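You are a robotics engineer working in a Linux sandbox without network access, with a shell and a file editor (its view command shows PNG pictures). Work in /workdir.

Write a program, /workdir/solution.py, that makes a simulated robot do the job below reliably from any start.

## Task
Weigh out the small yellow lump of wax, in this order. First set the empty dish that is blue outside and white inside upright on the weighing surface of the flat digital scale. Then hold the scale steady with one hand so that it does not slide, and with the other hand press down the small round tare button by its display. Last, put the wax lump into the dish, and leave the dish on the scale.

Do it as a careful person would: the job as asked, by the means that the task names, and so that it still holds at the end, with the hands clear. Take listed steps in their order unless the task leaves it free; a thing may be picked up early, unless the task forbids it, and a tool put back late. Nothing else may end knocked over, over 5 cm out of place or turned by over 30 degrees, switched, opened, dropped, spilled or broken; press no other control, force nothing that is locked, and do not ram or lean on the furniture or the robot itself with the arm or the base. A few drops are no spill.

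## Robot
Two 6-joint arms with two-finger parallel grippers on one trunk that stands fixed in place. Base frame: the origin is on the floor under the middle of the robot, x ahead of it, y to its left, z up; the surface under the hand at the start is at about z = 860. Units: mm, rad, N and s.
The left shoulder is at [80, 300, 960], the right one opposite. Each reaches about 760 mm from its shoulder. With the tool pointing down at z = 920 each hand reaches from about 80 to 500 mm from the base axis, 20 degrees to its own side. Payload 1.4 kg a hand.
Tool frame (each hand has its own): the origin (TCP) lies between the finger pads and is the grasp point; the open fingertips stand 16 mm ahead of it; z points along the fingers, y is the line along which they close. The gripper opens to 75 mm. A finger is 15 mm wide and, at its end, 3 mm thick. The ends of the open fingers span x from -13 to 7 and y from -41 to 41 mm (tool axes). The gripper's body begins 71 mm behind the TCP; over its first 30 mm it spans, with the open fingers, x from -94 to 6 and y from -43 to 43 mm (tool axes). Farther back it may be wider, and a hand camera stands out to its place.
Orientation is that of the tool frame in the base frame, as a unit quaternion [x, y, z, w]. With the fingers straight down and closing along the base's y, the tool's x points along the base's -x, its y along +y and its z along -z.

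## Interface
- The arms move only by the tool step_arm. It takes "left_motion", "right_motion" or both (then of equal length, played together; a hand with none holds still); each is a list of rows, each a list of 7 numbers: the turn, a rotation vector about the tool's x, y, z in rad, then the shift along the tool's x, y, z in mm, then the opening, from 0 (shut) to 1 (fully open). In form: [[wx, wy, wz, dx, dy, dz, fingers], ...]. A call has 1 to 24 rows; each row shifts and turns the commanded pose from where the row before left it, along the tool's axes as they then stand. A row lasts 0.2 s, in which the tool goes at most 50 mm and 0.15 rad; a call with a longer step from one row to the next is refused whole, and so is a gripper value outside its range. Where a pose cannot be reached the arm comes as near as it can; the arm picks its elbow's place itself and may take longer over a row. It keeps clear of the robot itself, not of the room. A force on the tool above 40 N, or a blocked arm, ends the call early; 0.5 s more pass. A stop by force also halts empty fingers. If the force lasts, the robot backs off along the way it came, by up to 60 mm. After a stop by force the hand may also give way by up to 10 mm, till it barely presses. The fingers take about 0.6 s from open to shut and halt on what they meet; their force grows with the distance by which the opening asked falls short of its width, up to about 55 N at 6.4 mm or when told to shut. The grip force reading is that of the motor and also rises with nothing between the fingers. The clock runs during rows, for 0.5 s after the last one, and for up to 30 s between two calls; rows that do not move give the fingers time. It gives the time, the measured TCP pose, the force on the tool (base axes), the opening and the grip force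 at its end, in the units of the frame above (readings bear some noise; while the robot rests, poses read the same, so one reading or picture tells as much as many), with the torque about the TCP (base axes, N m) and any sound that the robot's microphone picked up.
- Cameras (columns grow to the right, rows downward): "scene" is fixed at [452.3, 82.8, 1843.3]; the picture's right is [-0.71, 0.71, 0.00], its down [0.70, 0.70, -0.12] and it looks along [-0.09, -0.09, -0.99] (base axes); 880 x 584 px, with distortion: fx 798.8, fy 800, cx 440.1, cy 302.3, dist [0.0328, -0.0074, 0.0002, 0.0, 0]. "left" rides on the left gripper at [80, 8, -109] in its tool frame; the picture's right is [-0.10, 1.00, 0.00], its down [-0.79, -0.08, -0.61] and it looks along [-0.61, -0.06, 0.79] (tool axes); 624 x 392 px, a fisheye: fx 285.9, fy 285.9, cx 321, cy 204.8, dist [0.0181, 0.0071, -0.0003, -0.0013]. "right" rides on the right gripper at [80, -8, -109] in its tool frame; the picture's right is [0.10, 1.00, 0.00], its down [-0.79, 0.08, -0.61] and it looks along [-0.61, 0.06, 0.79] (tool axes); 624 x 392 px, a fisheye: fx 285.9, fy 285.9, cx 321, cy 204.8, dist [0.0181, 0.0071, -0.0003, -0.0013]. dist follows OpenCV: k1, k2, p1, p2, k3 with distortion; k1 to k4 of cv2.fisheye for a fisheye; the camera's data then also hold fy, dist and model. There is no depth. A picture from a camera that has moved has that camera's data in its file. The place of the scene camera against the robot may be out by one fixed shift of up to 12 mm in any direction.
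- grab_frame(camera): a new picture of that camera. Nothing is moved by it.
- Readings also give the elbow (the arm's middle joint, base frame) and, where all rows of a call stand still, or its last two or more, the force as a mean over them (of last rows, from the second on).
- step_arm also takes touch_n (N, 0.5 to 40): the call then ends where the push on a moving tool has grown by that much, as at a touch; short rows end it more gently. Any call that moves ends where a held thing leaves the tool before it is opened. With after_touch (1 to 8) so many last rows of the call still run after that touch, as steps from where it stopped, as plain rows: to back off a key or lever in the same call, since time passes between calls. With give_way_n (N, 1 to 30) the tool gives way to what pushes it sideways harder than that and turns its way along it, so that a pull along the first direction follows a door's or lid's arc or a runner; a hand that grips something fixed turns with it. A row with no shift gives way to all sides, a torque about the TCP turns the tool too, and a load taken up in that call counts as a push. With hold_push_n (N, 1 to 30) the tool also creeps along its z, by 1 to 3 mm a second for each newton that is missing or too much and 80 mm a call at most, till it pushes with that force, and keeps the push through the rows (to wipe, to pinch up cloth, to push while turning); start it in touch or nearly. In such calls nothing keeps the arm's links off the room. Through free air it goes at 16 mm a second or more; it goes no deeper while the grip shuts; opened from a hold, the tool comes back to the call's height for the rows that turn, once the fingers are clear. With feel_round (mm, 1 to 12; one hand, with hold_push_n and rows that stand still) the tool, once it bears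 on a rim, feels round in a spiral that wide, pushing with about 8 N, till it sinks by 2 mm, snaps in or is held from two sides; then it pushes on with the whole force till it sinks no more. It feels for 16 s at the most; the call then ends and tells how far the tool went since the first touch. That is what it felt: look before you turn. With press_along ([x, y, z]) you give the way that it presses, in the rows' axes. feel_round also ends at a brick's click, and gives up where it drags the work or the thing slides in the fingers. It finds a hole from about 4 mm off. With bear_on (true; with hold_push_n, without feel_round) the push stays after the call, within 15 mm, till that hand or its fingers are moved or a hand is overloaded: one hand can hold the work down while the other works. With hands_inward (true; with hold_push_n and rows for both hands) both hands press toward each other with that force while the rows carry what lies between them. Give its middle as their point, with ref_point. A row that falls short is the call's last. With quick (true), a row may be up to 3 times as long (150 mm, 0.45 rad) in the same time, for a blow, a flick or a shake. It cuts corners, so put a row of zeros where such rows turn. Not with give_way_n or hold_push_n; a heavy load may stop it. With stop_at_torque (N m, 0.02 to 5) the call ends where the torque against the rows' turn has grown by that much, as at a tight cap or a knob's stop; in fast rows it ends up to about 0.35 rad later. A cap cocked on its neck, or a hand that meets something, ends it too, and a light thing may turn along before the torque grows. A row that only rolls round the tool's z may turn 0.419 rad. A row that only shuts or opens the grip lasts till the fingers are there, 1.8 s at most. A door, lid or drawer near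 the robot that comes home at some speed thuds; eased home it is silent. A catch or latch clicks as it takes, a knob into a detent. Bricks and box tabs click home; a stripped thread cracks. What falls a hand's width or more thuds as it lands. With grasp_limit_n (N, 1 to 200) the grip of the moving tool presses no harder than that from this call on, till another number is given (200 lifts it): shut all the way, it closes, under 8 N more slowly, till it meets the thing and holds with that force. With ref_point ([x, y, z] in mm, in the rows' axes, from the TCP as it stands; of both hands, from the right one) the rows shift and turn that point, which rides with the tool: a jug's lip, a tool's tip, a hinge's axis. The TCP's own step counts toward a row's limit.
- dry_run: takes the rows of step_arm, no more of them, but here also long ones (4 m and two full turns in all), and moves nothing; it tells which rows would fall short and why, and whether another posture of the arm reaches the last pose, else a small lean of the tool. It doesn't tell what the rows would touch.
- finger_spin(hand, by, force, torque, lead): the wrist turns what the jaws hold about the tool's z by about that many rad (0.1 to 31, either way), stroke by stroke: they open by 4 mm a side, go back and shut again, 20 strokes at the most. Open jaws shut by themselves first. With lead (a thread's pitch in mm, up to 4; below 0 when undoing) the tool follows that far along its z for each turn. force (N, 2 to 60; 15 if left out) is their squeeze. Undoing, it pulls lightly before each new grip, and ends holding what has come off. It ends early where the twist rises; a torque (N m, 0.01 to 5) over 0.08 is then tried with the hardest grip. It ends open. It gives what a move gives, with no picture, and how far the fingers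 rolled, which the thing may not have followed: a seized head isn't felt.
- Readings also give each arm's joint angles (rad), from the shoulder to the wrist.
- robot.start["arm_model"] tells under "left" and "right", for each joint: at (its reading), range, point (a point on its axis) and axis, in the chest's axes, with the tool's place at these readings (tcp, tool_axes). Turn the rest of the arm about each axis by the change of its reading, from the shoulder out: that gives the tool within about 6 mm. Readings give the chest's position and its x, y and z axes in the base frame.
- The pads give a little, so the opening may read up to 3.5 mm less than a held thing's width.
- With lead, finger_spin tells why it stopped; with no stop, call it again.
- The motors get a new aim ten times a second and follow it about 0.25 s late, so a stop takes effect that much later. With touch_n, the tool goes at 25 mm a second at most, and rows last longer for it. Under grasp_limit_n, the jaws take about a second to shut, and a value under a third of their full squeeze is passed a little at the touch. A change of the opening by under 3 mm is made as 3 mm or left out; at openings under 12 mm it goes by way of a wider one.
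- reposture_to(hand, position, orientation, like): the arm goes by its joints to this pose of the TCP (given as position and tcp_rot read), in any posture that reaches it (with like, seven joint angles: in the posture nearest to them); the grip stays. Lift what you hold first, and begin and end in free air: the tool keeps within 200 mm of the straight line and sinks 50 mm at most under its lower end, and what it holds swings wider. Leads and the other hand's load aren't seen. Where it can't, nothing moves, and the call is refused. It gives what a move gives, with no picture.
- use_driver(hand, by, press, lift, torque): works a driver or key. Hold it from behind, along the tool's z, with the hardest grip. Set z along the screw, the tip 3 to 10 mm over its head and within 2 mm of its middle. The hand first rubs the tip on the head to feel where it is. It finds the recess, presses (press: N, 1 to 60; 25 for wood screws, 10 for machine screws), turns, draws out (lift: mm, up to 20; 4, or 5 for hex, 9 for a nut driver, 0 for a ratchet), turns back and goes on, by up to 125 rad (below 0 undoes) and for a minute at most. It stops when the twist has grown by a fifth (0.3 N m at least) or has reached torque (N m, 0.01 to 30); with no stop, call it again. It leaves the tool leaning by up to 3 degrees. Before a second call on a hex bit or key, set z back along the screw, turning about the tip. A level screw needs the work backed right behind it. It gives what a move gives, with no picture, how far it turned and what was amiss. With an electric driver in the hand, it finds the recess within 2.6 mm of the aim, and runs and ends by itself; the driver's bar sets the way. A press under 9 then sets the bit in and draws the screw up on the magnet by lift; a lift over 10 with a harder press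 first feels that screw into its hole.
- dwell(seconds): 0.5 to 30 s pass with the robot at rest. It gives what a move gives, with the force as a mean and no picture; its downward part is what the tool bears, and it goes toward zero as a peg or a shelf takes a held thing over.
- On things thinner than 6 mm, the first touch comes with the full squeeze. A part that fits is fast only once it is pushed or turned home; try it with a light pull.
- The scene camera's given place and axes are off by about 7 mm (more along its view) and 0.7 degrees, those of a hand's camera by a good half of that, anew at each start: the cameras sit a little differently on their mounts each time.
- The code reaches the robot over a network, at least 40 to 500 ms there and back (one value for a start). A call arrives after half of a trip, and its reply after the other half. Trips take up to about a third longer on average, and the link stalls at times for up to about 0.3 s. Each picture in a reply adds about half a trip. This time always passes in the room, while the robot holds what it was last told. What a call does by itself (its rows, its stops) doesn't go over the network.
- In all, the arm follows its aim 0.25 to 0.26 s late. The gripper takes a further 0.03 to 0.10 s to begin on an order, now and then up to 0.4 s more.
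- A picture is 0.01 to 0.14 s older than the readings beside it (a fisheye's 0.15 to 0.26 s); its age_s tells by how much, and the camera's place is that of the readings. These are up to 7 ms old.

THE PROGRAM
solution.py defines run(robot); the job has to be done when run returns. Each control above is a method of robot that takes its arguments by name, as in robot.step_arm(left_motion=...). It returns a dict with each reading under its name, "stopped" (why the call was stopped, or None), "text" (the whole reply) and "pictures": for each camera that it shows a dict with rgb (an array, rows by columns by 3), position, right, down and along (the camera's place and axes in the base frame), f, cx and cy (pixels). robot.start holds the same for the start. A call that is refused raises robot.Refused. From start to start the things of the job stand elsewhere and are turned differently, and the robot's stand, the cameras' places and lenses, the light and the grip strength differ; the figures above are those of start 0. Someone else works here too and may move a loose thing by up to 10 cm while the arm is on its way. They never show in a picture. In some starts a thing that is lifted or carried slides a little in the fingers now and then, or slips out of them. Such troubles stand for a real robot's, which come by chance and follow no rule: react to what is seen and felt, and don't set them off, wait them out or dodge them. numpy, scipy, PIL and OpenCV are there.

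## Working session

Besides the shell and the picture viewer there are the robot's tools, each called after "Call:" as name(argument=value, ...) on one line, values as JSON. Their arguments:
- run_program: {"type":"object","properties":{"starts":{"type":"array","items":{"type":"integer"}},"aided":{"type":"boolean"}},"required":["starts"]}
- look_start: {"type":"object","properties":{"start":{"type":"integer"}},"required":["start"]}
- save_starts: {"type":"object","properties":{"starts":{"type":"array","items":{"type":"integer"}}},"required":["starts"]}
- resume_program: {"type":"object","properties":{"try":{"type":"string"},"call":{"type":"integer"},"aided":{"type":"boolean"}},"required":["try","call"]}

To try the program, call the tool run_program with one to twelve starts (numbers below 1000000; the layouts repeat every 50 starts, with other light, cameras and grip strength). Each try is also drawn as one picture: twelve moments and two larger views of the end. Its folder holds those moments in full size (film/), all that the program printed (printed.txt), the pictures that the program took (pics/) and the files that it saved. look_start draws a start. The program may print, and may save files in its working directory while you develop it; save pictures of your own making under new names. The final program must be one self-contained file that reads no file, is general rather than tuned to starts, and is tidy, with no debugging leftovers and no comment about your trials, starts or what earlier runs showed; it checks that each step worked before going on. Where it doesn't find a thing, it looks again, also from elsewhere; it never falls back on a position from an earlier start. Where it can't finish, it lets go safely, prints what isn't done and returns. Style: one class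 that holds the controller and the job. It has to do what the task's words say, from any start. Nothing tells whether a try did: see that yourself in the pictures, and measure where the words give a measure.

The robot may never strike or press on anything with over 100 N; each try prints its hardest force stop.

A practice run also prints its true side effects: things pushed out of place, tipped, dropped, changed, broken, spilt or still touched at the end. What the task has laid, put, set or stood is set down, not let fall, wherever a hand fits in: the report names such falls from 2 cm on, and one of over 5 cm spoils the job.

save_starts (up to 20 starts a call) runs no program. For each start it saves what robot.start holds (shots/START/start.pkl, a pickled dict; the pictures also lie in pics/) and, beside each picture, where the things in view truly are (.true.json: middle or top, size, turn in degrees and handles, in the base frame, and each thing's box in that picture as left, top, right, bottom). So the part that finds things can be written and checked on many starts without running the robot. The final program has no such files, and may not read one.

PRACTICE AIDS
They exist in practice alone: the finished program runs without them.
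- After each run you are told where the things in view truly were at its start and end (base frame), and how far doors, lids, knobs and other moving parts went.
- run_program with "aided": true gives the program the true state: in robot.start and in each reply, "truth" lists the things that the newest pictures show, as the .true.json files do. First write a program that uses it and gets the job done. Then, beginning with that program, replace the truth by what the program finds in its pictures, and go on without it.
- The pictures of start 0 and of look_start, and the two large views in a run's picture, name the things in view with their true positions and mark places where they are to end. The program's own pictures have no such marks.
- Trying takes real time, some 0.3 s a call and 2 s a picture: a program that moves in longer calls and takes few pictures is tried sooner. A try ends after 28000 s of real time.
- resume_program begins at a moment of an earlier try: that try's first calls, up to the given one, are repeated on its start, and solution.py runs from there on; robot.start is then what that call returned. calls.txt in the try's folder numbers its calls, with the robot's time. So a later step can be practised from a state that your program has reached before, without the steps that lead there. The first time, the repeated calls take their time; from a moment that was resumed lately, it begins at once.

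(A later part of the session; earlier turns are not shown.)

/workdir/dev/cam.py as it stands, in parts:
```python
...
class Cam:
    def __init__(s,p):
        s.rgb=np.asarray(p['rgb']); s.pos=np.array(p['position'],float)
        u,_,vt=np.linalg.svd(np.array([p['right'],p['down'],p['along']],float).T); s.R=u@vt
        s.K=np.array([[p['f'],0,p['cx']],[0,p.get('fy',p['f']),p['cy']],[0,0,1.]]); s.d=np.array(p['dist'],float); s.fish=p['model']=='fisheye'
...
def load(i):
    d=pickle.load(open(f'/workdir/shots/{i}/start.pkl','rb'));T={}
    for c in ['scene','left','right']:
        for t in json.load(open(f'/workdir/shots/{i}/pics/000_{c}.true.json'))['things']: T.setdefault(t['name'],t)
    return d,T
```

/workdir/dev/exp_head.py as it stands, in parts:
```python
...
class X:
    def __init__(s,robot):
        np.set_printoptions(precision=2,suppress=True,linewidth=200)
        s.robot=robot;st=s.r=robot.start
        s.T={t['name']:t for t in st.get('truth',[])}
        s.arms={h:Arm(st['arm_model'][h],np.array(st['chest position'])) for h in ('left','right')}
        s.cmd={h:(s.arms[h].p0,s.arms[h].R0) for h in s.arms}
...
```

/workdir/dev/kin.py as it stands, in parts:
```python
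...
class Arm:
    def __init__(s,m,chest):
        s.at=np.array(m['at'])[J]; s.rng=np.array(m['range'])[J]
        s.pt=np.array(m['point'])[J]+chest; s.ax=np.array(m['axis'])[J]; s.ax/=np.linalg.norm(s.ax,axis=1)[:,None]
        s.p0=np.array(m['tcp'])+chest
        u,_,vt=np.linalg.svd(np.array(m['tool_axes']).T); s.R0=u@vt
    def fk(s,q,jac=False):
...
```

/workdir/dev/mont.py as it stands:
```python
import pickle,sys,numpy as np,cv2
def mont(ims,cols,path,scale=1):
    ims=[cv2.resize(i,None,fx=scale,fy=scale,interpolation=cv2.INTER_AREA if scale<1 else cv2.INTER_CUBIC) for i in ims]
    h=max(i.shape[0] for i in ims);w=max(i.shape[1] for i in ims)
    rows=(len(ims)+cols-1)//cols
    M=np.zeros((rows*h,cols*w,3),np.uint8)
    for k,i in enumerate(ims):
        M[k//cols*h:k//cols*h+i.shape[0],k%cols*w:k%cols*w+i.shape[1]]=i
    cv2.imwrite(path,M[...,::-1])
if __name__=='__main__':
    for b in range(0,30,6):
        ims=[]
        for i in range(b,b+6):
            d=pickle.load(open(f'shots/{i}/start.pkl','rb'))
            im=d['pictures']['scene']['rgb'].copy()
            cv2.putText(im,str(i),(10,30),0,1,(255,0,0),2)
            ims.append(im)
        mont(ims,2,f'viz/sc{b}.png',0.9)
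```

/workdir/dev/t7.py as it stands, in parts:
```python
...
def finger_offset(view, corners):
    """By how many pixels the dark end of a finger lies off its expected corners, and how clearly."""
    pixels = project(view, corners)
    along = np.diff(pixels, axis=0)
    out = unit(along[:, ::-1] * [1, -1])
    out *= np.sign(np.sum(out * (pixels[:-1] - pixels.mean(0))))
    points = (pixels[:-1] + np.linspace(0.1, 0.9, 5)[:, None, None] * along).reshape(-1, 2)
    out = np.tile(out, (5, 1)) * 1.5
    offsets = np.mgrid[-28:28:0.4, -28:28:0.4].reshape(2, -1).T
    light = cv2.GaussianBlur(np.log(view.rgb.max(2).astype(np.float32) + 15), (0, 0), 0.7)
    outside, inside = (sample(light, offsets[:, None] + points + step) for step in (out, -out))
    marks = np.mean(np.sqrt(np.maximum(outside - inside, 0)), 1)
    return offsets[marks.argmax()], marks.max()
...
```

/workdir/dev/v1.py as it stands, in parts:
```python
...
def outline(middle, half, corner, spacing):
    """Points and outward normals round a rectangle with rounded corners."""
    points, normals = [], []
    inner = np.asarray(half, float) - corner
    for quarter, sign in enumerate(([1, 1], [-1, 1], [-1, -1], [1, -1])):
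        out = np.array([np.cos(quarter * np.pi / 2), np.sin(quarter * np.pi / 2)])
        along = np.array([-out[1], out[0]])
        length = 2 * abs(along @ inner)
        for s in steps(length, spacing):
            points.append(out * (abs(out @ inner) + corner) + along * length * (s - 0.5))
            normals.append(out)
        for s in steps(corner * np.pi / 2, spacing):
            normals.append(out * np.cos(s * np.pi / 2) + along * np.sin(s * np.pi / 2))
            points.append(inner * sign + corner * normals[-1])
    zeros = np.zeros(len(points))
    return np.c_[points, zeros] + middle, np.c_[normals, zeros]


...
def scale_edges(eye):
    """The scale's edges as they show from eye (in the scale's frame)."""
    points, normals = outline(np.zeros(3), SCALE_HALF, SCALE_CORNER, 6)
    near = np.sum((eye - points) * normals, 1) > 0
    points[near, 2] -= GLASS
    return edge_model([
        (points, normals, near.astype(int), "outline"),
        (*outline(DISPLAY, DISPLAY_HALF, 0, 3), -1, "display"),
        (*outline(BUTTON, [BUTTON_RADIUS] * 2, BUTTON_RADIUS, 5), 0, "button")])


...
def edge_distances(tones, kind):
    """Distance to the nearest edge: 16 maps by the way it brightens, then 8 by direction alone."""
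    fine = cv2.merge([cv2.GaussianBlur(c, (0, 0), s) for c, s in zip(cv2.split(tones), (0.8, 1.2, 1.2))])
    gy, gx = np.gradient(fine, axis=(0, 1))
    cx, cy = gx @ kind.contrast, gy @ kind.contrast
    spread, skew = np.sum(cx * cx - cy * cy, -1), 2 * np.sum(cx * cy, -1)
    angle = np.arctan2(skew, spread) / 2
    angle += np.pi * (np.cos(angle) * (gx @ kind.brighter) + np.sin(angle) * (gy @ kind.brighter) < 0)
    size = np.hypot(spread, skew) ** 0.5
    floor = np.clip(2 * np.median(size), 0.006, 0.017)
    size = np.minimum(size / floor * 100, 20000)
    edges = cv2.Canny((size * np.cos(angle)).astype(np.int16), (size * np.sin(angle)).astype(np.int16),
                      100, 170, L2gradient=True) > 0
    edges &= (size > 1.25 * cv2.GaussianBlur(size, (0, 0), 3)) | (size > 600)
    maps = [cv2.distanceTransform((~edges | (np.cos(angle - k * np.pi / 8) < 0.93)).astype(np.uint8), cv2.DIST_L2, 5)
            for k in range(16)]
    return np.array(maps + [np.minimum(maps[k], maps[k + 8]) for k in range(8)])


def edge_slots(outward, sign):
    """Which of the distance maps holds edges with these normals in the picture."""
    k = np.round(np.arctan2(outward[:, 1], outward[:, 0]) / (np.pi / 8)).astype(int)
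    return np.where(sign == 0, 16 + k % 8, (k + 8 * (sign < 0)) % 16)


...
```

```bash
cd /workdir; cat > dev/core.py <<'E'
"""Weigh out a lump of wax: dish on the scale, tare with the scale held, wax into the dish.

The scene camera gives the rough layout. Every grasp and press is aimed with the hand's own
camera, relative to its fingertips, and heights are found by touch. Units: mm, rad, N.
"""
from itertools import product
from types import SimpleNamespace

import cv2
import numpy as np
from scipy import ndimage
from scipy.spatial.transform import Rotation

UP = np.array([0.0, 0.0, 1.0])
TABLE_Z = 860.0
HANDS = {"left": 1, "right": -1}

# The scale, in its own frame: origin in the middle of the glass, y away from the display.
SCALE_HALF = np.array([85.0, 110.0])
SCALE_HEIGHT = 18.0
SCALE_CORNER = 20.0
GLASS = 5.0
DISPLAY = np.array([0.0, -86.0, 0.0])
DISPLAY_HALF = np.array([30.0, 12.0])
BUTTON = np.array([55.0, -86.0, 3.0])
BUTTON_RADIUS = 9.0
PAN = np.array([0.0, 18.0, 0.0])
HOLD = np.array([-57.0, -82.0, 0.0])  # Beside the display, where a push is not weighed.
ZERO_WIDTH = 35.0  # "0 g" is narrower than this on the display, the dish's weight is wider.

DISH_RADIUS = 40.6
DISH_HEIGHT = 30.0
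DISH_DEPTH = 24.0
WALL_SLOPE = 26.0  # Degrees from the vertical, just under the rim.
WAX_HEIGHT = 10.0

# The hand, in the tool frame. A finger's y counts outward from its pad.
FINGERTIP = np.array([[6.0, 0.0, 15.0], [-5.0, 0.0, 15.0]])
PINCH = np.array([0.5, 0.0, 15.0])
FINGER_END = np.array([[-23, 0, -8], [-16, 0, 3], [-5, 0, 14.5], [6, 0.6, 15], [6, 2.6, 15], [6, 4.9, 1], [6, 7, -12]])
FINGER = np.array([[7, -1, 16], [7, 4, 16], [7, 9, -12], [7, 25, -52], [7, 25, -68], [7, -1, -68],
                   [-6, -1, 16], [-18, -1, 3], [-62, -1, -55]], float)
FINGER_BALLS = np.array([[0, 2, 8, 9], [-6, 3, -10, 15], [-18, 8, -42, 28]], float)
BODY_BALLS = np.array([[-18, -32, -86, 27], [-18, 32, -86, 27], [-70, -32, -86, 27], [-70, 32, -86, 27],
                       [-45, 0, -125, 38], [35, 0, -115, 20], [86, 0, -117, 25]], float)


# ---------------------------------------------------------------- geometry and kinematics

def turn(vector):
    return Rotation.from_rotvec(vector).as_matrix()


def turn_of(matrix):
    return Rotation.from_matrix(matrix).as_rotvec()


def length(vector):
    return np.linalg.norm(vector, axis=-1)


def unit(vector):
    return vector / length(vector)[..., None]


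def apart(a, b):
    """Distance as seen from above."""
    return length((a - b)[..., :2])


def spot_on(thing, point):
    return thing.at + point @ turn(thing.yaw * UP).T


def beyond_scale(scale, points):
    """How far the points lie outside the scale's outline, as seen from above."""
    local = (points - scale.at) @ turn(scale.yaw * UP)
    return length(np.maximum(np.abs(local[..., :2]) - SCALE_HALF, 0))


def read_arm(start, hand):
    model = start["arm_model"][hand]
    chest, chest_axes = np.array(start["chest position"]), np.array(start["chest axes"])
    used = np.ptp(model["range"], axis=1) > 0
    arm = SimpleNamespace(
        used=used, zero=np.array(model["at"])[used], limits=np.array(model["range"])[used] + [0.08, -0.08],
        pivots=chest + np.array(model["point"])[used] @ chest_axes,
        hinges=unit(np.array(model["axis"])[used] @ chest_axes), tcp=chest + np.array(model["tcp"]) @ chest_axes,
        axes=Rotation.from_matrix((np.array(model["tool_axes"]) @ chest_axes).T).as_matrix())
    upper, fore = np.diff(arm.pivots[1:4], axis=0)
    bend = np.arctan2(np.cross(upper, fore) @ arm.hinges[2], upper @ fore)
    arm.limits[2, 0] = arm.zero[2] - bend + 0.4  # The elbow is never quite straightened.
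    return arm


def forward(arm, joints):
    """Tool places and axes, and the joints' pivots and hinges, for rows of joint angles."""
    axes, origin = np.tile(np.eye(3), (len(joints), 1, 1)), np.zeros((len(joints), 3))
    pivots, hinges = [], []
    for pivot, hinge, angles in zip(arm.pivots, arm.hinges, (joints - arm.zero).T):
        pivots.append(origin + axes @ pivot)
        hinges.append(axes @ hinge)
        axes = axes @ turn(np.outer(angles, hinge))
        origin = pivots[-1] - axes @ pivot
    return origin + axes @ arm.tcp, axes @ arm.axes, np.stack(pivots, 1), np.stack(hinges, 1)


def inverse(arm, tcp, axes, lever=100.0):
    """Joint angles that come nearest to each pose, and by how much they miss it."""
    joints = np.tile(arm.zero, (len(tcp), 1))
    for _ in range(40):
        at, turned, pivots, hinges = forward(arm, joints)
        error = np.c_[tcp - at, lever * turn_of(axes @ turned.transpose(0, 2, 1))]
        effect = np.concatenate([np.cross(hinges, at[:, None] - pivots), lever * hinges], 2)
        pull = (effect @ error[..., None])[..., 0]
        effect[np.where(pull < 0, joints <= arm.limits[:, 0], joints >= arm.limits[:, 1])] = 0
        step = np.linalg.solve(effect @ effect.transpose(0, 2, 1) + 100 * np.eye(6), effect @ error[..., None])[..., 0]
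        step *= 0.3 / np.maximum(np.abs(step).max(1, keepdims=True), 0.3)
        joints = np.clip(joints + step, *arm.limits.T)
    return joints, length(error)


def arm_balls(arm, joints, gap):
    """Middles and radii of balls that cover fingers, gripper, camera, wrist and forearm."""
    tcp, axes, pivots, hinges = forward(arm, joints)
    finger = FINGER_BALLS + [0, gap / 2, 0, 0]
    tool = np.vstack([finger, finger * [1, -1, 1, 1], BODY_BALLS])
    wrist = [pivots[:, 4] + hinges[:, 4] * along for along in (-45, 0, 30)]
    forearm = [pivots[:, 3] + (pivots[:, 2] - pivots[:, 3]) * share for share in (0, 0.25, 0.5)]
    middles = np.concatenate([tcp[:, None] + tool[:, :3] @ axes.transpose(0, 2, 1), np.stack(wrist + forearm, 1)], 1)
    return middles, np.r_[tool[:, 3], [40.0] * 6]


def tool_axes(heading, tilt, lean, roll):
    """Fingers down, tilted ahead along the heading, leant sideways and rolled; all in degrees."""
    angles = np.stack(np.broadcast_arrays(heading, -np.asarray(tilt), lean), -1)
    return (Rotation.from_euler("ZYX", angles, degrees=True).as_matrix() @ np.diag([-1.0, 1.0, -1.0])
            @ turn(np.multiply.outer(np.radians(roll), UP)))


def options(*choices):
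    return np.array(list(product(*choices)), float).T


# ---------------------------------------------------------------- cameras

def make_view(picture):
    rgb = np.ascontiguousarray(picture["rgb"], np.uint8)
    r, g, b = cv2.split(np.log(rgb.astype(np.float32) + 40))
    axes = np.array([picture[name] for name in ("right", "down", "along")], float).T
    at = np.array(picture["position"], float)
    return SimpleNamespace(
        rgb=rgb, tones=cv2.merge([(r + g + b) / 3, g - (r + b) / 2, r - b]), free=np.ones(r.shape, np.uint8),
        at=at, axes=Rotation.from_matrix(axes).as_matrix(), tip=None,
        focal=np.array([picture["f"], picture.get("fy", picture["f"])]), middle=np.array([picture["cx"], picture["cy"]]),
        dist=np.array(picture["dist"], float), fisheye=picture["model"] == "fisheye")


def project(view, points):
    x, y, z = np.moveaxis((points - view.at) @ view.axes, -1, 0)
    d = view.dist
    if view.fisheye:
        r = np.hypot(x, y) + 1e-9
        t = np.minimum(np.arctan2(r, z), 1.6)
        k = t * np.polyval([d[3], d[2], d[1], d[0], 1], t * t) / r
        flat = np.stack([x * k, y * k], -1)
    else:
        x, y = x / np.maximum(z, 1), y / np.maximum(z, 1)
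        r2 = np.minimum(x * x + y * y, 1.5)
        k = np.polyval([d[4], d[1], d[0], 1], r2) + 2 * (d[2] * y + d[3] * x)
        flat = np.stack([x * k + d[3] * r2, y * k + d[2] * r2], -1)
    return flat * view.focal + view.middle


def rays(view, pixels):
    matrix = np.array([[view.focal[0], 0, view.middle[0]], [0, view.focal[1], view.middle[1]], [0, 0, 1]])
    undistort = cv2.fisheye.undistortPoints if view.fisheye else cv2.undistortPoints
    flat = undistort(np.asarray(pixels, float).reshape(-1, 1, 2), matrix, view.dist).reshape(-1, 2)
    return unit(np.c_[flat, np.ones(len(flat))]) @ view.axes.T


def at_height(view, point, z):
    """Where the line of sight through the point comes to height z."""
    return view.at + (point - view.at) * (z - view.at[2]) / (point[2] - view.at[2])


def sample(image, pixels, how=cv2.INTER_LINEAR):
    pixels = np.asarray(pixels, np.float32)
    grid = pixels[None] if pixels.ndim == 2 else pixels
    values = cv2.remap(image, grid, None, how, borderMode=cv2.BORDER_REPLICATE)
    return values[0] if pixels.ndim == 2 else values


def seen(view, pixels):
    inside = ((pixels > 3) & (pixels < np.array(view.free.shape[::-1]) - 4)).all(-1)
    return inside & (sample(view.free, pixels, cv2.INTER_NEAREST) > 0)


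def hide_fingers(view, tcp, axes, gap):
    for side in (-1, 1):
        corners = (FINGER + [0, gap / 2, 0]) * [1, side, 1]
        ends = np.array(list(product(corners, corners)))
        lines = ends[:, :1] + np.linspace(0, 1, 9)[:, None] * (ends[:, 1:] - ends[:, :1])
        cv2.polylines(view.free, list(np.round(project(view, tcp + lines @ axes.T)).astype(np.int32)), False, 0, 3)
    view.free[-50:] = 0
    view.free[:] = ~ndimage.binary_fill_holes(view.free == 0)


def finger_offset(view, corners):
    """By how many pixels the dark end of a finger lies off its expected corners, and how clearly."""
    pixels = project(view, corners)
    along = np.diff(pixels, axis=0)
    out = unit(along[:, ::-1] * [1, -1])
    out = np.tile(out * np.sign(np.sum(out * (pixels[:-1] - pixels.mean(0)))), (5, 1)) * 1.5
    points = (pixels[:-1] + np.linspace(0.1, 0.9, 5)[:, None, None] * along).reshape(-1, 2)
    offsets = np.mgrid[-30:30:0.4, -30:30:0.4].reshape(2, -1).T
    light = cv2.GaussianBlur(np.log(view.rgb.max(2).astype(np.float32) + 15), (0, 0), 0.7)
    outside, inside = (sample(light, offsets[:, None] + points + step) for step in (out, -out))
    marks = np.mean(np.sqrt(np.maximum(outside - inside, 0)), 1)
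    return offsets[marks.argmax()], marks.max()


def camera_shift(view, tcp, axes, gap):
    """By how much a hand camera's given place is out (tool axes), judged by the open fingertips."""
    sights, across = [], axes[:, 1] * gap
    for side in (-1, 1):
        offset, mark = finger_offset(view, tcp + ((FINGER_END + [0, gap / 2, 0]) * [1, side, 1]) @ axes.T)
        if mark < 0.4:
            return None
        sights.append(rays(view, project(view, tcp + axes @ FINGERTIP[0] + side * across / 2) + offset)[0])
    ranges = np.linalg.lstsq(np.c_[-sights[0], sights[1]], across, rcond=None)[0]
    miss = length(ranges[1] * sights[1] - ranges[0] * sights[0] - across)
    shift = FINGERTIP[0] - (view.at + ranges @ sights / 2 - tcp) @ axes
    return shift if miss < 1.8 and length(shift) < 22 else None


# ---------------------------------------------------------------- finding things

def steps(span, spacing):
    count = int(round(span / spacing))
    return (np.arange(count) + 0.5) / max(count, 1)


def outline(middle, half, corner, spacing):
    """Points and outward normals round a rectangle with rounded corners."""
    points, normals = [], []
    inner = np.asarray(half, float) - corner
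    for quarter, sign in enumerate(([1, 1], [-1, 1], [-1, -1], [1, -1])):
        out = np.array([np.cos(quarter * np.pi / 2), np.sin(quarter * np.pi / 2)])
        along = np.array([-out[1], out[0]])
        side = 2 * abs(along @ inner)
        for s in steps(side, spacing):
            points.append(out * (abs(out @ inner) + corner) + along * side * (s - 0.5))
            normals.append(out)
        for s in steps(corner * np.pi / 2, spacing):
            normals.append(out * np.cos(s * np.pi / 2) + along * np.sin(s * np.pi / 2))
            points.append(inner * sign + corner * normals[-1])
    zeros = np.zeros(len(points))
    return np.c_[points, zeros] + middle, np.c_[normals, zeros]


def edge_model(*parts):
    """Join (points, normals, sign) parts; sign 1 is brighter outside, -1 inside, 0 either."""
    return SimpleNamespace(points=np.vstack([p[0] for p in parts]), normals=np.vstack([p[1] for p in parts]),
                           sign=np.concatenate([np.broadcast_to(p[2], len(p[0])) for p in parts]))


def scale_edges(eye):
    """The scale's edges as they show from eye (in the scale's frame)."""
    points, normals = outline(np.zeros(3), SCALE_HALF, SCALE_CORNER, 6)
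    near = np.sum((eye - points) * normals, 1) > 0
    points[near, 2] -= GLASS
    return edge_model((points, normals, near.astype(int)), (*outline(DISPLAY, DISPLAY_HALF, 0, 3), -1),
                      (*outline(BUTTON, [BUTTON_RADIUS] * 2, BUTTON_RADIUS, 3.5), 0))


def dish_edges(eye):
    return edge_model((*outline(np.zeros(3), [DISH_RADIUS] * 2, DISH_RADIUS, 4), -1))


# A thing's place is the middle of its top. The weights are for brightness, greenness and warmth.
SCALE = SimpleNamespace(edges=scale_edges, contrast=np.diag([1.0, 1.5, 1.0]), brighter=np.array([1.0, 2.0, 0.0]),
                        height=SCALE_HEIGHT, yaws=np.radians(np.arange(-180, 180, 4.0)))
DISH = SimpleNamespace(edges=dish_edges, contrast=np.diag([0.25, 0.0, 1.0]), brighter=np.array([0.1, 0.0, 1.0]),
                       height=DISH_HEIGHT, yaws=np.zeros(1))


def edge_distances(tones, kind):
    """Distance to the nearest edge: 16 maps by the way it brightens, then 8 by direction alone."""
    fine = cv2.merge([cv2.GaussianBlur(c, (0, 0), s) for c, s in zip(cv2.split(tones), (0.8, 1.2, 1.2))])
    gy, gx = np.gradient(fine, axis=(0, 1))
    cx, cy = gx @ kind.contrast, gy @ kind.contrast
    spread, skew = np.sum(cx * cx - cy * cy, -1), 2 * np.sum(cx * cy, -1)
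    angle = np.arctan2(skew, spread) / 2
    angle += np.pi * (np.cos(angle) * (gx @ kind.brighter) + np.sin(angle) * (gy @ kind.brighter) < 0)
    size = np.hypot(spread, skew) ** 0.5
    size = np.minimum(size / np.clip(2 * np.median(size), 0.006, 0.017) * 100, 20000)
    edges = cv2.Canny((size * np.cos(angle)).astype(np.int16), (size * np.sin(angle)).astype(np.int16),
                      100, 170, L2gradient=True) > 0
    edges &= (size > 1.25 * cv2.GaussianBlur(size, (0, 0), 3)) | (size > 600)
    maps = [cv2.distanceTransform((~edges | (np.cos(angle - k * np.pi / 8) < 0.93)).astype(np.uint8), cv2.DIST_L2, 5)
            for k in range(16)]
    return np.array(maps + [np.minimum(maps[k], maps[k + 8]) for k in range(8)])


def edge_slots(outward, sign):
    """Which of the distance maps holds edges with these normals in the picture."""
    k = np.round(np.arctan2(outward[:, 1], outward[:, 0]) / (np.pi / 8)).astype(int)
    return np.where(sign == 0, 16 + k % 8, (k + 8 * (sign < 0)) % 16)


def sweep(view, kind, count, pitch=2.0):
    """The likeliest places and turns of a thing anywhere on the table, best first."""
    x, y = np.meshgrid(np.arange(240, 920, pitch), np.arange(-600, 600, pitch))
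    places = np.stack([x, y, np.full_like(x, TABLE_Z + kind.height)], -1)
    pixels = project(view, places)
    match = np.maximum(1 - edge_distances(sample(view.tones, pixels), kind) / 2.5, 0)
    model = kind.edges(1000 * UP)
    pad = int(length(model.points).max() / pitch) + 2
    match = np.pad(np.where(seen(view, pixels), match, np.float32(0.15)), ((0, 0), (pad, pad), (pad, pad)))
    rows, columns = x.shape
    totals = []
    for yaw in kind.yaws:
        cells = np.round(model.points @ turn(yaw * UP).T / pitch).astype(int) + pad
        slots = edge_slots(model.normals @ turn(yaw * UP).T, model.sign)
        totals.append(sum(match[k, r:r + rows, c:c + columns] for k, (c, r, _) in zip(slots, cells)) / len(slots))
    total, turns = np.max(totals, 0), np.argmax(totals, 0)
    peaks = map(tuple, np.argwhere((total == ndimage.maximum_filter(total, 21)) & (total > 0.2)))
    return [SimpleNamespace(at=places[p], yaw=kind.yaws[turns[p]]) for p in sorted(peaks, key=lambda p: -total[p])[:count]]


def evolve(score, crowd, size, rounds, random):
    """Improve the best of a crowd of guesses by differential evolution; best first."""
    marks = score(crowd)
    order = np.argsort(-marks)[:size]
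    crowd, marks = crowd[order], marks[order]
    for _ in range(rounds):
        a, b, c = random.integers(size, size=(3, size))
        trial = crowd + random.uniform(0.2, 0.8, (size, 1)) * (crowd[a] - crowd[b])
        trial += random.uniform(0, 0.6, (size, 1)) * (crowd[np.argsort(-marks)[c // 5]] - crowd)
        new = score(trial)
        crowd[new > marks] = trial[new > marks]
        marks = np.maximum(marks, new)
    return crowd[np.argsort(-marks)], marks.max()


def fit(view, kind, guess, doubt=14.0):
    """Lay a thing's edges on the picture near a guess.

    A hand truly leans by some degrees against its readings. That lean about the fingertips is
    fitted too and taken out, so the result tells where the thing lies from the fingertips.
    """
    pivot = guess.at if view.tip is None else view.tip
    spread = np.array([3, 3, 5, 0.01, 0.01, 0.03] if view.tip is None else [doubt, doubt, 8, 0.04, 0.04, 0.05])
    spread[5] *= len(kind.yaws) > 1
    model = kind.edges((view.at - guess.at) @ turn(guess.yaw * UP))
    maps = edge_distances(view.tones, kind)
    stack = maps.reshape(-1, maps.shape[2])

    def pixels(crowd, points):
        x = crowd * spread
        level = points @ turn(np.outer(guess.yaw + x[:, 5], UP)).transpose(0, 2, 1)
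        level += (guess.at - pivot + x[:, :3])[:, None]
        return project(view, pivot + level @ turn(x[:, 3:] * [1, 1, 0]).transpose(0, 2, 1))

    def slots_at(member):
        here, along, out = (pixels(member[None], model.points + step)[0]
                            for step in (0, np.cross(UP, model.normals), model.normals))
        across = (along - here)[:, ::-1] * [1, -1]
        return edge_slots(across * np.sign(np.sum(across * (out - here), 1))[:, None], model.sign)

    def gaps(crowd):
        where = pixels(crowd, model.points)
        return sample(stack, where + np.outer(slots, [0, maps.shape[1]])), seen(view, where)

    def score(crowd):
        gap, visible = gaps(crowd)
        return np.where(visible, np.maximum(1 - gap / reach, 0), 0.3).mean(1) - 0.003 * np.sum(crowd ** 2, 1)

    random = np.random.default_rng(0)
    results = []
    for _ in range(1 if view.tip is None else 3):
        crowd, slots = random.normal(size=(1500, 6)), slots_at(np.zeros(6))
        for reach, size, rounds in ((12, 250, 10), (7, 150, 14), (4, 80, 16), (2.5, 40, 30)):
            crowd, mark = evolve(score, crowd, size, rounds, random)
            slots = slots_at(crowd[0]) if reach <= 4 else slots
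        results.append((mark, crowd[:1], slots))
    mark, best, slots = max(results, key=lambda result: result[0])
    gap, visible = gaps(best)
    x = best[0] * spread
    return SimpleNamespace(at=guess.at + x[:3], yaw=guess.yaw + x[5], mark=mark,
                           share=np.sum((gap < 1.5) & visible) / max(visible.sum(), 0.45 * visible.size),
                           pixels=lambda points: pixels(best, points)[0])


def balanced(view):
    """The picture's logarithmic colours, with the pale table as zero."""
    log = np.log(cv2.GaussianBlur(view.rgb.astype(np.float32), (0, 0), 0.8) + 12)
    unclipped = log[view.rgb.max(2) < 252]
    return log - np.median(unclipped[unclipped[:, 2] >= np.percentile(unclipped[:, 2], 85)], 0)


def white_inside(view, dish):
    pixels = dish.pixels(np.vstack([outline(np.zeros(3), [r, r], r, 4)[0] for r in (16, 24, 30)]))
    visible = seen(view, pixels)
    if not visible.any():
        return False
    r, g, b = np.median(sample(balanced(view), pixels)[visible], 0)
    return g > -1.0 and -0.05 < r - b < 0.45 and abs(g - (r + b) / 2) < 0.1


def find(view, kind, guess=None):
    """The scale or the dish: near the guess if it is there, else wherever the picture shows it."""
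    def best_of(guesses):
        things = [fit(view, kind, each) for each in guesses]
        things = [t for t in things if t.share > 0.55 and (kind is SCALE or white_inside(view, t))]
        return max(things, key=lambda thing: thing.mark, default=None)

    return (guess and best_of([guess])) or best_of(sweep(view, kind, 3))


def find_wax(view, z, near):
    """The yellow blob of the lump's size nearest to a place, taken to have its middle at height z."""
    r, g, b = cv2.split(balanced(view))
    yellow, hue = np.minimum(r, g + 0.05) - b, (r - g) / np.maximum(r - b, 0.01)
    labels, _ = ndimage.label(ndimage.binary_fill_holes((yellow > 0.2) & (hue < 0.3)))
    circle = outline(np.zeros(3), [1, 1], 1, 0.25)[0][:, :2]
    lumps = []
    for label, box in enumerate(ndimage.find_objects(labels), 1):
        rows, columns = np.argwhere(labels[box] == label).T + [[box[0].start], [box[1].start]]
        if len(rows) < 20 or np.median(yellow[rows, columns]) < 0.26 or np.median(hue[rows, columns]) > 0.24:
            continue
        middle = np.array([columns.mean(), rows.mean()])
        sight = rays(view, middle)[0]
        at = at_height(view, view.at + sight, z)
        size = 4 * np.sqrt(np.abs(np.linalg.eigvalsh(np.cov(columns, rows)))) * length(at - view.at) / view.focal[0]
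        around = sample(r - b, middle + circle * 2 * np.sqrt(len(rows) / np.pi))
        if sight[2] < 0 and size[0] > 7 and 11 < size[1] < 28 and np.percentile(around, 65) < 0.28:
            lumps.append(SimpleNamespace(at=at, yaw=0.0))
    return min((lump for lump in lumps if apart(lump.at, near) < 420), key=lambda lump: apart(lump.at, near), default=None)


def text_width(view, scale):
    """How wide the writing on the display is, or None if it cannot be made out."""
    x, y = np.meshgrid(np.arange(-27.5, 28, 0.5), np.arange(-7.5, 8, 0.5))
    pixels = scale.pixels(DISPLAY + np.stack([x, y, 0 * x], -1).reshape(-1, 3)).reshape(*x.shape, 2)
    if seen(view, pixels).mean() < 0.97:
        return None
    face = cv2.GaussianBlur(sample(view.rgb.astype(np.float32).mean(2), pixels), (0, 0), 1)
    ink = np.sort(1 - face / np.maximum(ndimage.grey_closing(face, (31, 25)), 1), 0)[-10:].mean(0)
    if ink.max() < 0.15 or np.percentile(face, 80) > 245:
        return None
    return np.ptp(x[0, ink > 0.5 * ink.max()])
E
cat > dev/t9.py <<'E'
import sys,time,pickle,json,glob;sys.path.insert(0,'dev')
from core import *
from cam import load
from mont import mont
np.set_printoptions(precision=1,suppress=True,linewidth=200)
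ims=[]
def face(v,s):
    x,y=np.meshgrid(np.arange(-32,32,.5),np.arange(14,-14,-.5));return sample(v.rgb,s.pixels(DISPLAY+np.stack([x,y,0*x],-1).reshape(-1,3)).reshape(*x.shape,2))
def test(name,pic,T):
    v=make_view(pic);t0=time.time()
    s=find(v,SCALE);d=find(v,DISH);w=find_wax(v,865,s.at)
    others=[fit(v,DISH,g) for g in sweep(v,DISH,3)[1:]];o2=[fit(v,SCALE,g).share for g in sweep(v,SCALE,3)[1:]]
    e=s.at-T['pigment scale']['centre']-9*UP
    pixels=d.pixels(np.vstack([outline(np.zeros(3), [r, r], r, 4)[0] for r in (16, 24, 30)])) if d else np.zeros((3,2))
    r,g,b=np.median(sample(balanced(v),pixels),0)
    print(name,'scale %.2f/%.2f'%(s.share,max(o2+[0])),e,'dish',d and ('%.2f'%d.share,d.at-T['weighing dish']['centre']-15*UP-e),'col %.2f %.2f %.2f'%(g,r-b,g-(r+b)/2),[('%.2f'%o.share,white_inside(v,o)) for o in others if o.share>.45],'wax',w and w.at-T['wax lump']['centre']-e,text_width(v,s))
    ims.append(face(v,s))
for i in range(30):
    d,T=load(i);test(i,d['pictures']['scene'],T)
for f in sorted(glob.glob('runs/006_start8/pics/0[1-9]*scene.json')):
    p=json.load(open(f));p['rgb']=cv2.imread(f[:-4]+'png')[...,::-1];test(f[-14:],p,load(8)[1])
mont(ims,9,'viz/a.png',1)
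E
time python3 dev/t9.py
```

```text
0 scale 0.98/0.36 [18.6 -5.4 -4.8] dish ('1.00', array([1.5, 0.6, 1.4])) col -0.11 0.13 0.01 [('0.73', np.False_)] wax [-2.4 -2.   4.8] 29.0
1 scale 0.98/0.46 [-2.6  9.5 -2.2] dish ('1.00', array([0.2, 2.5, 0.9])) col -0.08 0.09 0.01 [('0.73', np.False_)] wax [ 1.  -0.9  2.2] 28.5
2 scale 0.98/0.46 [ 0.6 -5.8  0.5] dish ('1.00', array([ 3. ,  0.4, -4.4])) col -0.15 0.15 -0.00 [] wax [-1.5 -0.  -0.5] 28.5
3 scale 0.95/0.41 [10.2 13.7 -4.9] dish ('1.00', array([0.4, 0.8, 1.2])) col -0.01 0.11 -0.00 [('0.80', np.False_)] wax [-1.1  3.   4.9] 28.5
4 scale 0.96/0.49 [-13.8  -6.6  10.9] dish ('1.00', array([ 0.3,  3.5, -4.2])) col -0.05 0.11 0.00 [('0.90', np.False_)] wax [  0.5  -2.9 -10.9] 29.0
5 scale 0.92/0.51 [-17.5  -6.5  -0.9] dish ('0.89', array([0.4, 0.7, 0.5])) col -0.01 0.07 0.00 [('0.69', np.True_)] wax [ 6.7 -2.6  0.9] 29.0
6 scale 0.84/0.45 [-6.3 -6.   2.8] dish ('0.86', array([ 0.7,  4.3, -4.6])) col -0.10 0.09 0.01 [('0.70', np.False_)] wax [ 3.1 -2.2 -2.8] 29.0
7 scale 0.78/0.37 [-9.3 -0.2  0.1] dish ('1.00', array([0.7, 1.6, 1.1])) col -0.11 0.08 0.00 [('0.66', np.False_)] wax [-1.9 -1.1 -0.1] None
8 scale 0.93/0.42 [16.9 -1.5 10.5] dish ('1.00', array([ 2.3,  2.7, -3.8])) col -0.05 0.11 0.00 [('0.77', np.False_)] wax [  2.3  -7.7 -10.5] 28.5
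9 scale 0.77/0.53 [ -6.5 -15.9   8.9] dish ('1.00', array([  5. ,  -0.1, -10.4])) col -0.05 0.13 0.00 [('0.72', np.False_)] wax None 28.5
10 scale 0.98/0.41 [ 7.  -6.2  0.7] dish ('1.00', array([ 3. ,  2.6, -5.8])) col -0.06 0.11 0.01 [('0.67', np.False_)] wax [-0.5 -0.2 -0.7] 29.0
11 scale 0.98/0.43 [4.9 6.2 2. ] dish ('1.00', array([-3.8,  1.5, -0.6])) col -0.06 0.12 -0.00 [('0.80', np.False_)] wax [ 4.  -3.5 -2. ] 28.5
12 scale 0.80/0.56 [11.8  2.4  6.3] dish ('1.00', array([ 3.6,  5.7, -7.8])) col -0.09 0.11 0.01 [('0.72', np.False_)] wax [ 1.9 -0.5 -6.3] 29.0
13 scale 0.89/0.48 [-11.3   5.5   6.6] dish ('0.86', array([ 2.4,  7.8, -4.5])) col -0.13 0.11 0.00 [('0.70', np.False_)] wax [ 2.7 -0.6 -6.6] 28.5
14 scale 0.96/0.49 [ 4.  -4.9 12.9] dish ('0.81', array([ 3.8,  5.3, -7.1])) col -0.32 0.09 0.01 [('0.80', np.False_)] wax [ -1.6  -0.8 -12.9] 28.5
15 scale 0.99/0.43 [ -1.3 -13.1   3.9] dish ('1.00', array([ 2.1,  0.2, -6.2])) col -0.10 0.10 0.00 [('0.72', np.False_)] wax [-0.7 -3.2 -3.9] 28.5
16 scale 0.96/0.34 [  8.9 -12.1  -5.9] dish ('0.81', array([-0.5,  1.4, -4.7])) col -0.19 0.13 0.00 [('0.70', np.False_)] wax [-1.2  1.4  5.9] 29.0
17 scale 0.94/0.44 [-9.6 -8.3 -6.2] dish ('1.00', array([ 3. ,  2.2, -4. ])) col -0.03 0.09 0.01 [('0.64', np.False_)] wax [-3.5 -1.1  6.2] 29.0
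18 scale 0.98/0.45 [-9.8 11.1 -0.4] dish ('1.00', array([ 2.9,  1.4, -1.5])) col -0.06 0.11 0.01 [('0.73', np.False_), ('0.60', np.False_)] wax [-1.2 -1.2  0.4] 28.5
19 scale 0.83/0.35 [ 9.5 -6.1 -9.5] dish ('1.00', array([-1.4, -0. , -0.5])) col -0.17 0.08 0.00 [('0.58', np.False_)] wax [-5.2  2.9  9.5] 28.0
20 scale 1.00/0.47 [11.3 -7.8  2.7] dish ('1.00', array([ 2.8,  1.5, -1.2])) col -0.03 0.11 -0.00 [] wax [-1.6 -4.  -2.7] 29.0
21 scale 0.87/0.54 [-2.3 26.9 13.8] dish ('0.97', array([ 5.6,  0.5, -1.6])) col -0.05 0.12 0.01 [('0.78', np.False_)] wax [  5.5  -6.3 -13.8] 29.0
22 scale 0.87/0.55 [15.6  0.8  1.7] dish ('1.00', array([ 2.5,  3.6, -2.7])) col -0.22 0.14 -0.00 [('0.70', np.False_), ('0.67', np.False_)] wax [-1.3 -2.7 -1.7] 29.0
23 scale 0.96/0.47 [-11.2   1.4 -12.7] dish ('1.00', array([-2.7,  1.6, -0.6])) col -0.08 0.11 0.00 [('0.66', np.False_), ('0.61', np.False_)] wax [ 1.8 -1.6 12.7] 29.0
24 scale 0.98/0.43 [ -2.  -17.1   1.2] dish ('0.80', array([ 3.4,  2.6, -7.4])) col -0.35 0.08 0.00 [] wax [-0.9 -2.2 -1.2] 29.0
25 scale 0.88/0.57 [-8.3 11.5 -0. ] dish ('0.72', array([ 6.2,  2.1, -5.8])) col -0.25 0.12 0.01 [('0.61', np.False_)] wax [-2.4 -0.4  0. ] 29.0
26 scale 0.94/0.37 [ 7.  -8.1  2.6] dish ('1.00', array([ 2. , -0.1, -8. ])) col -0.06 0.09 0.00 [('0.66', np.False_), ('0.66', np.False_)] wax [-0.7 -0.2 -2.6] 28.5
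27 scale 0.99/0.47 [-2.7  4.1  1.7] dish ('1.00', array([-0.5,  2.1, -5.3])) col -0.20 0.08 0.00 [('0.70', np.False_)] wax [ 1.6 -0.8 -1.7] 29.0
28 scale 0.97/0.59 [ 5.7  6.5 -0.3] dish ('1.00', array([1.6, 2.2, 2.5])) col -0.03 0.11 0.01 [] wax [-1.7  0.9  0.3] 28.5
29 scale 0.83/0.45 [11.   5.   0.6] dish ('1.00', array([ 3.3,  0.9, -4.4])) col -0.10 0.13 0.00 [('0.72', np.False_)] wax [-1.5  0.3 -0.6] 29.0
023_scene.json scale 0.61/0.48 [17.6 -1.8  8.1] dish ('0.56', array([ 119.6, -287.2,   -2.3])) col -0.14 0.11 0.00 [('0.56', np.True_)] wax [ 1.7 -7.3 -8.1] 28.5
030_scene.json scale 0.62/0.50 [17.1 -1.6  9.4] dish ('0.72', array([ 117.4, -281. ,    1. ])) col -0.06 0.09 0.00 [('0.72', np.True_)] wax [ 2.1 -7.6 -9.4] 8.5
039_scene.json scale 0.59/0.50 [16.7 -1.8  8.7] dish ('0.56', array([ 119.7, -283.7,   -4.3])) col -0.84 0.03 -0.02 [('0.56', np.True_)] wax [ 2.5 -7.3 -8.7] NoneTraceback (most recent call last):
  File "/workdir/dev/t9.py", line 21, in <module>
    p=json.load(open(f));p['rgb']=cv2.imread(f[:-4]+'png')[...,::-1];test(f[-14:],p,load(8)[1])
                                                                     ~~~~^^^^^^^^^^^^^^^^^^^^^^
  File "/workdir/dev/t9.py", line 11, in test
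    s=find(v,SCALE);d=find(v,DISH);w=find_wax(v,865,s.at)
                                                    ^^^^
AttributeError: 'NoneType' object has no attribute 'at'

real	2m48.468s
user	2m37.282s
sys	0m12.269s
```

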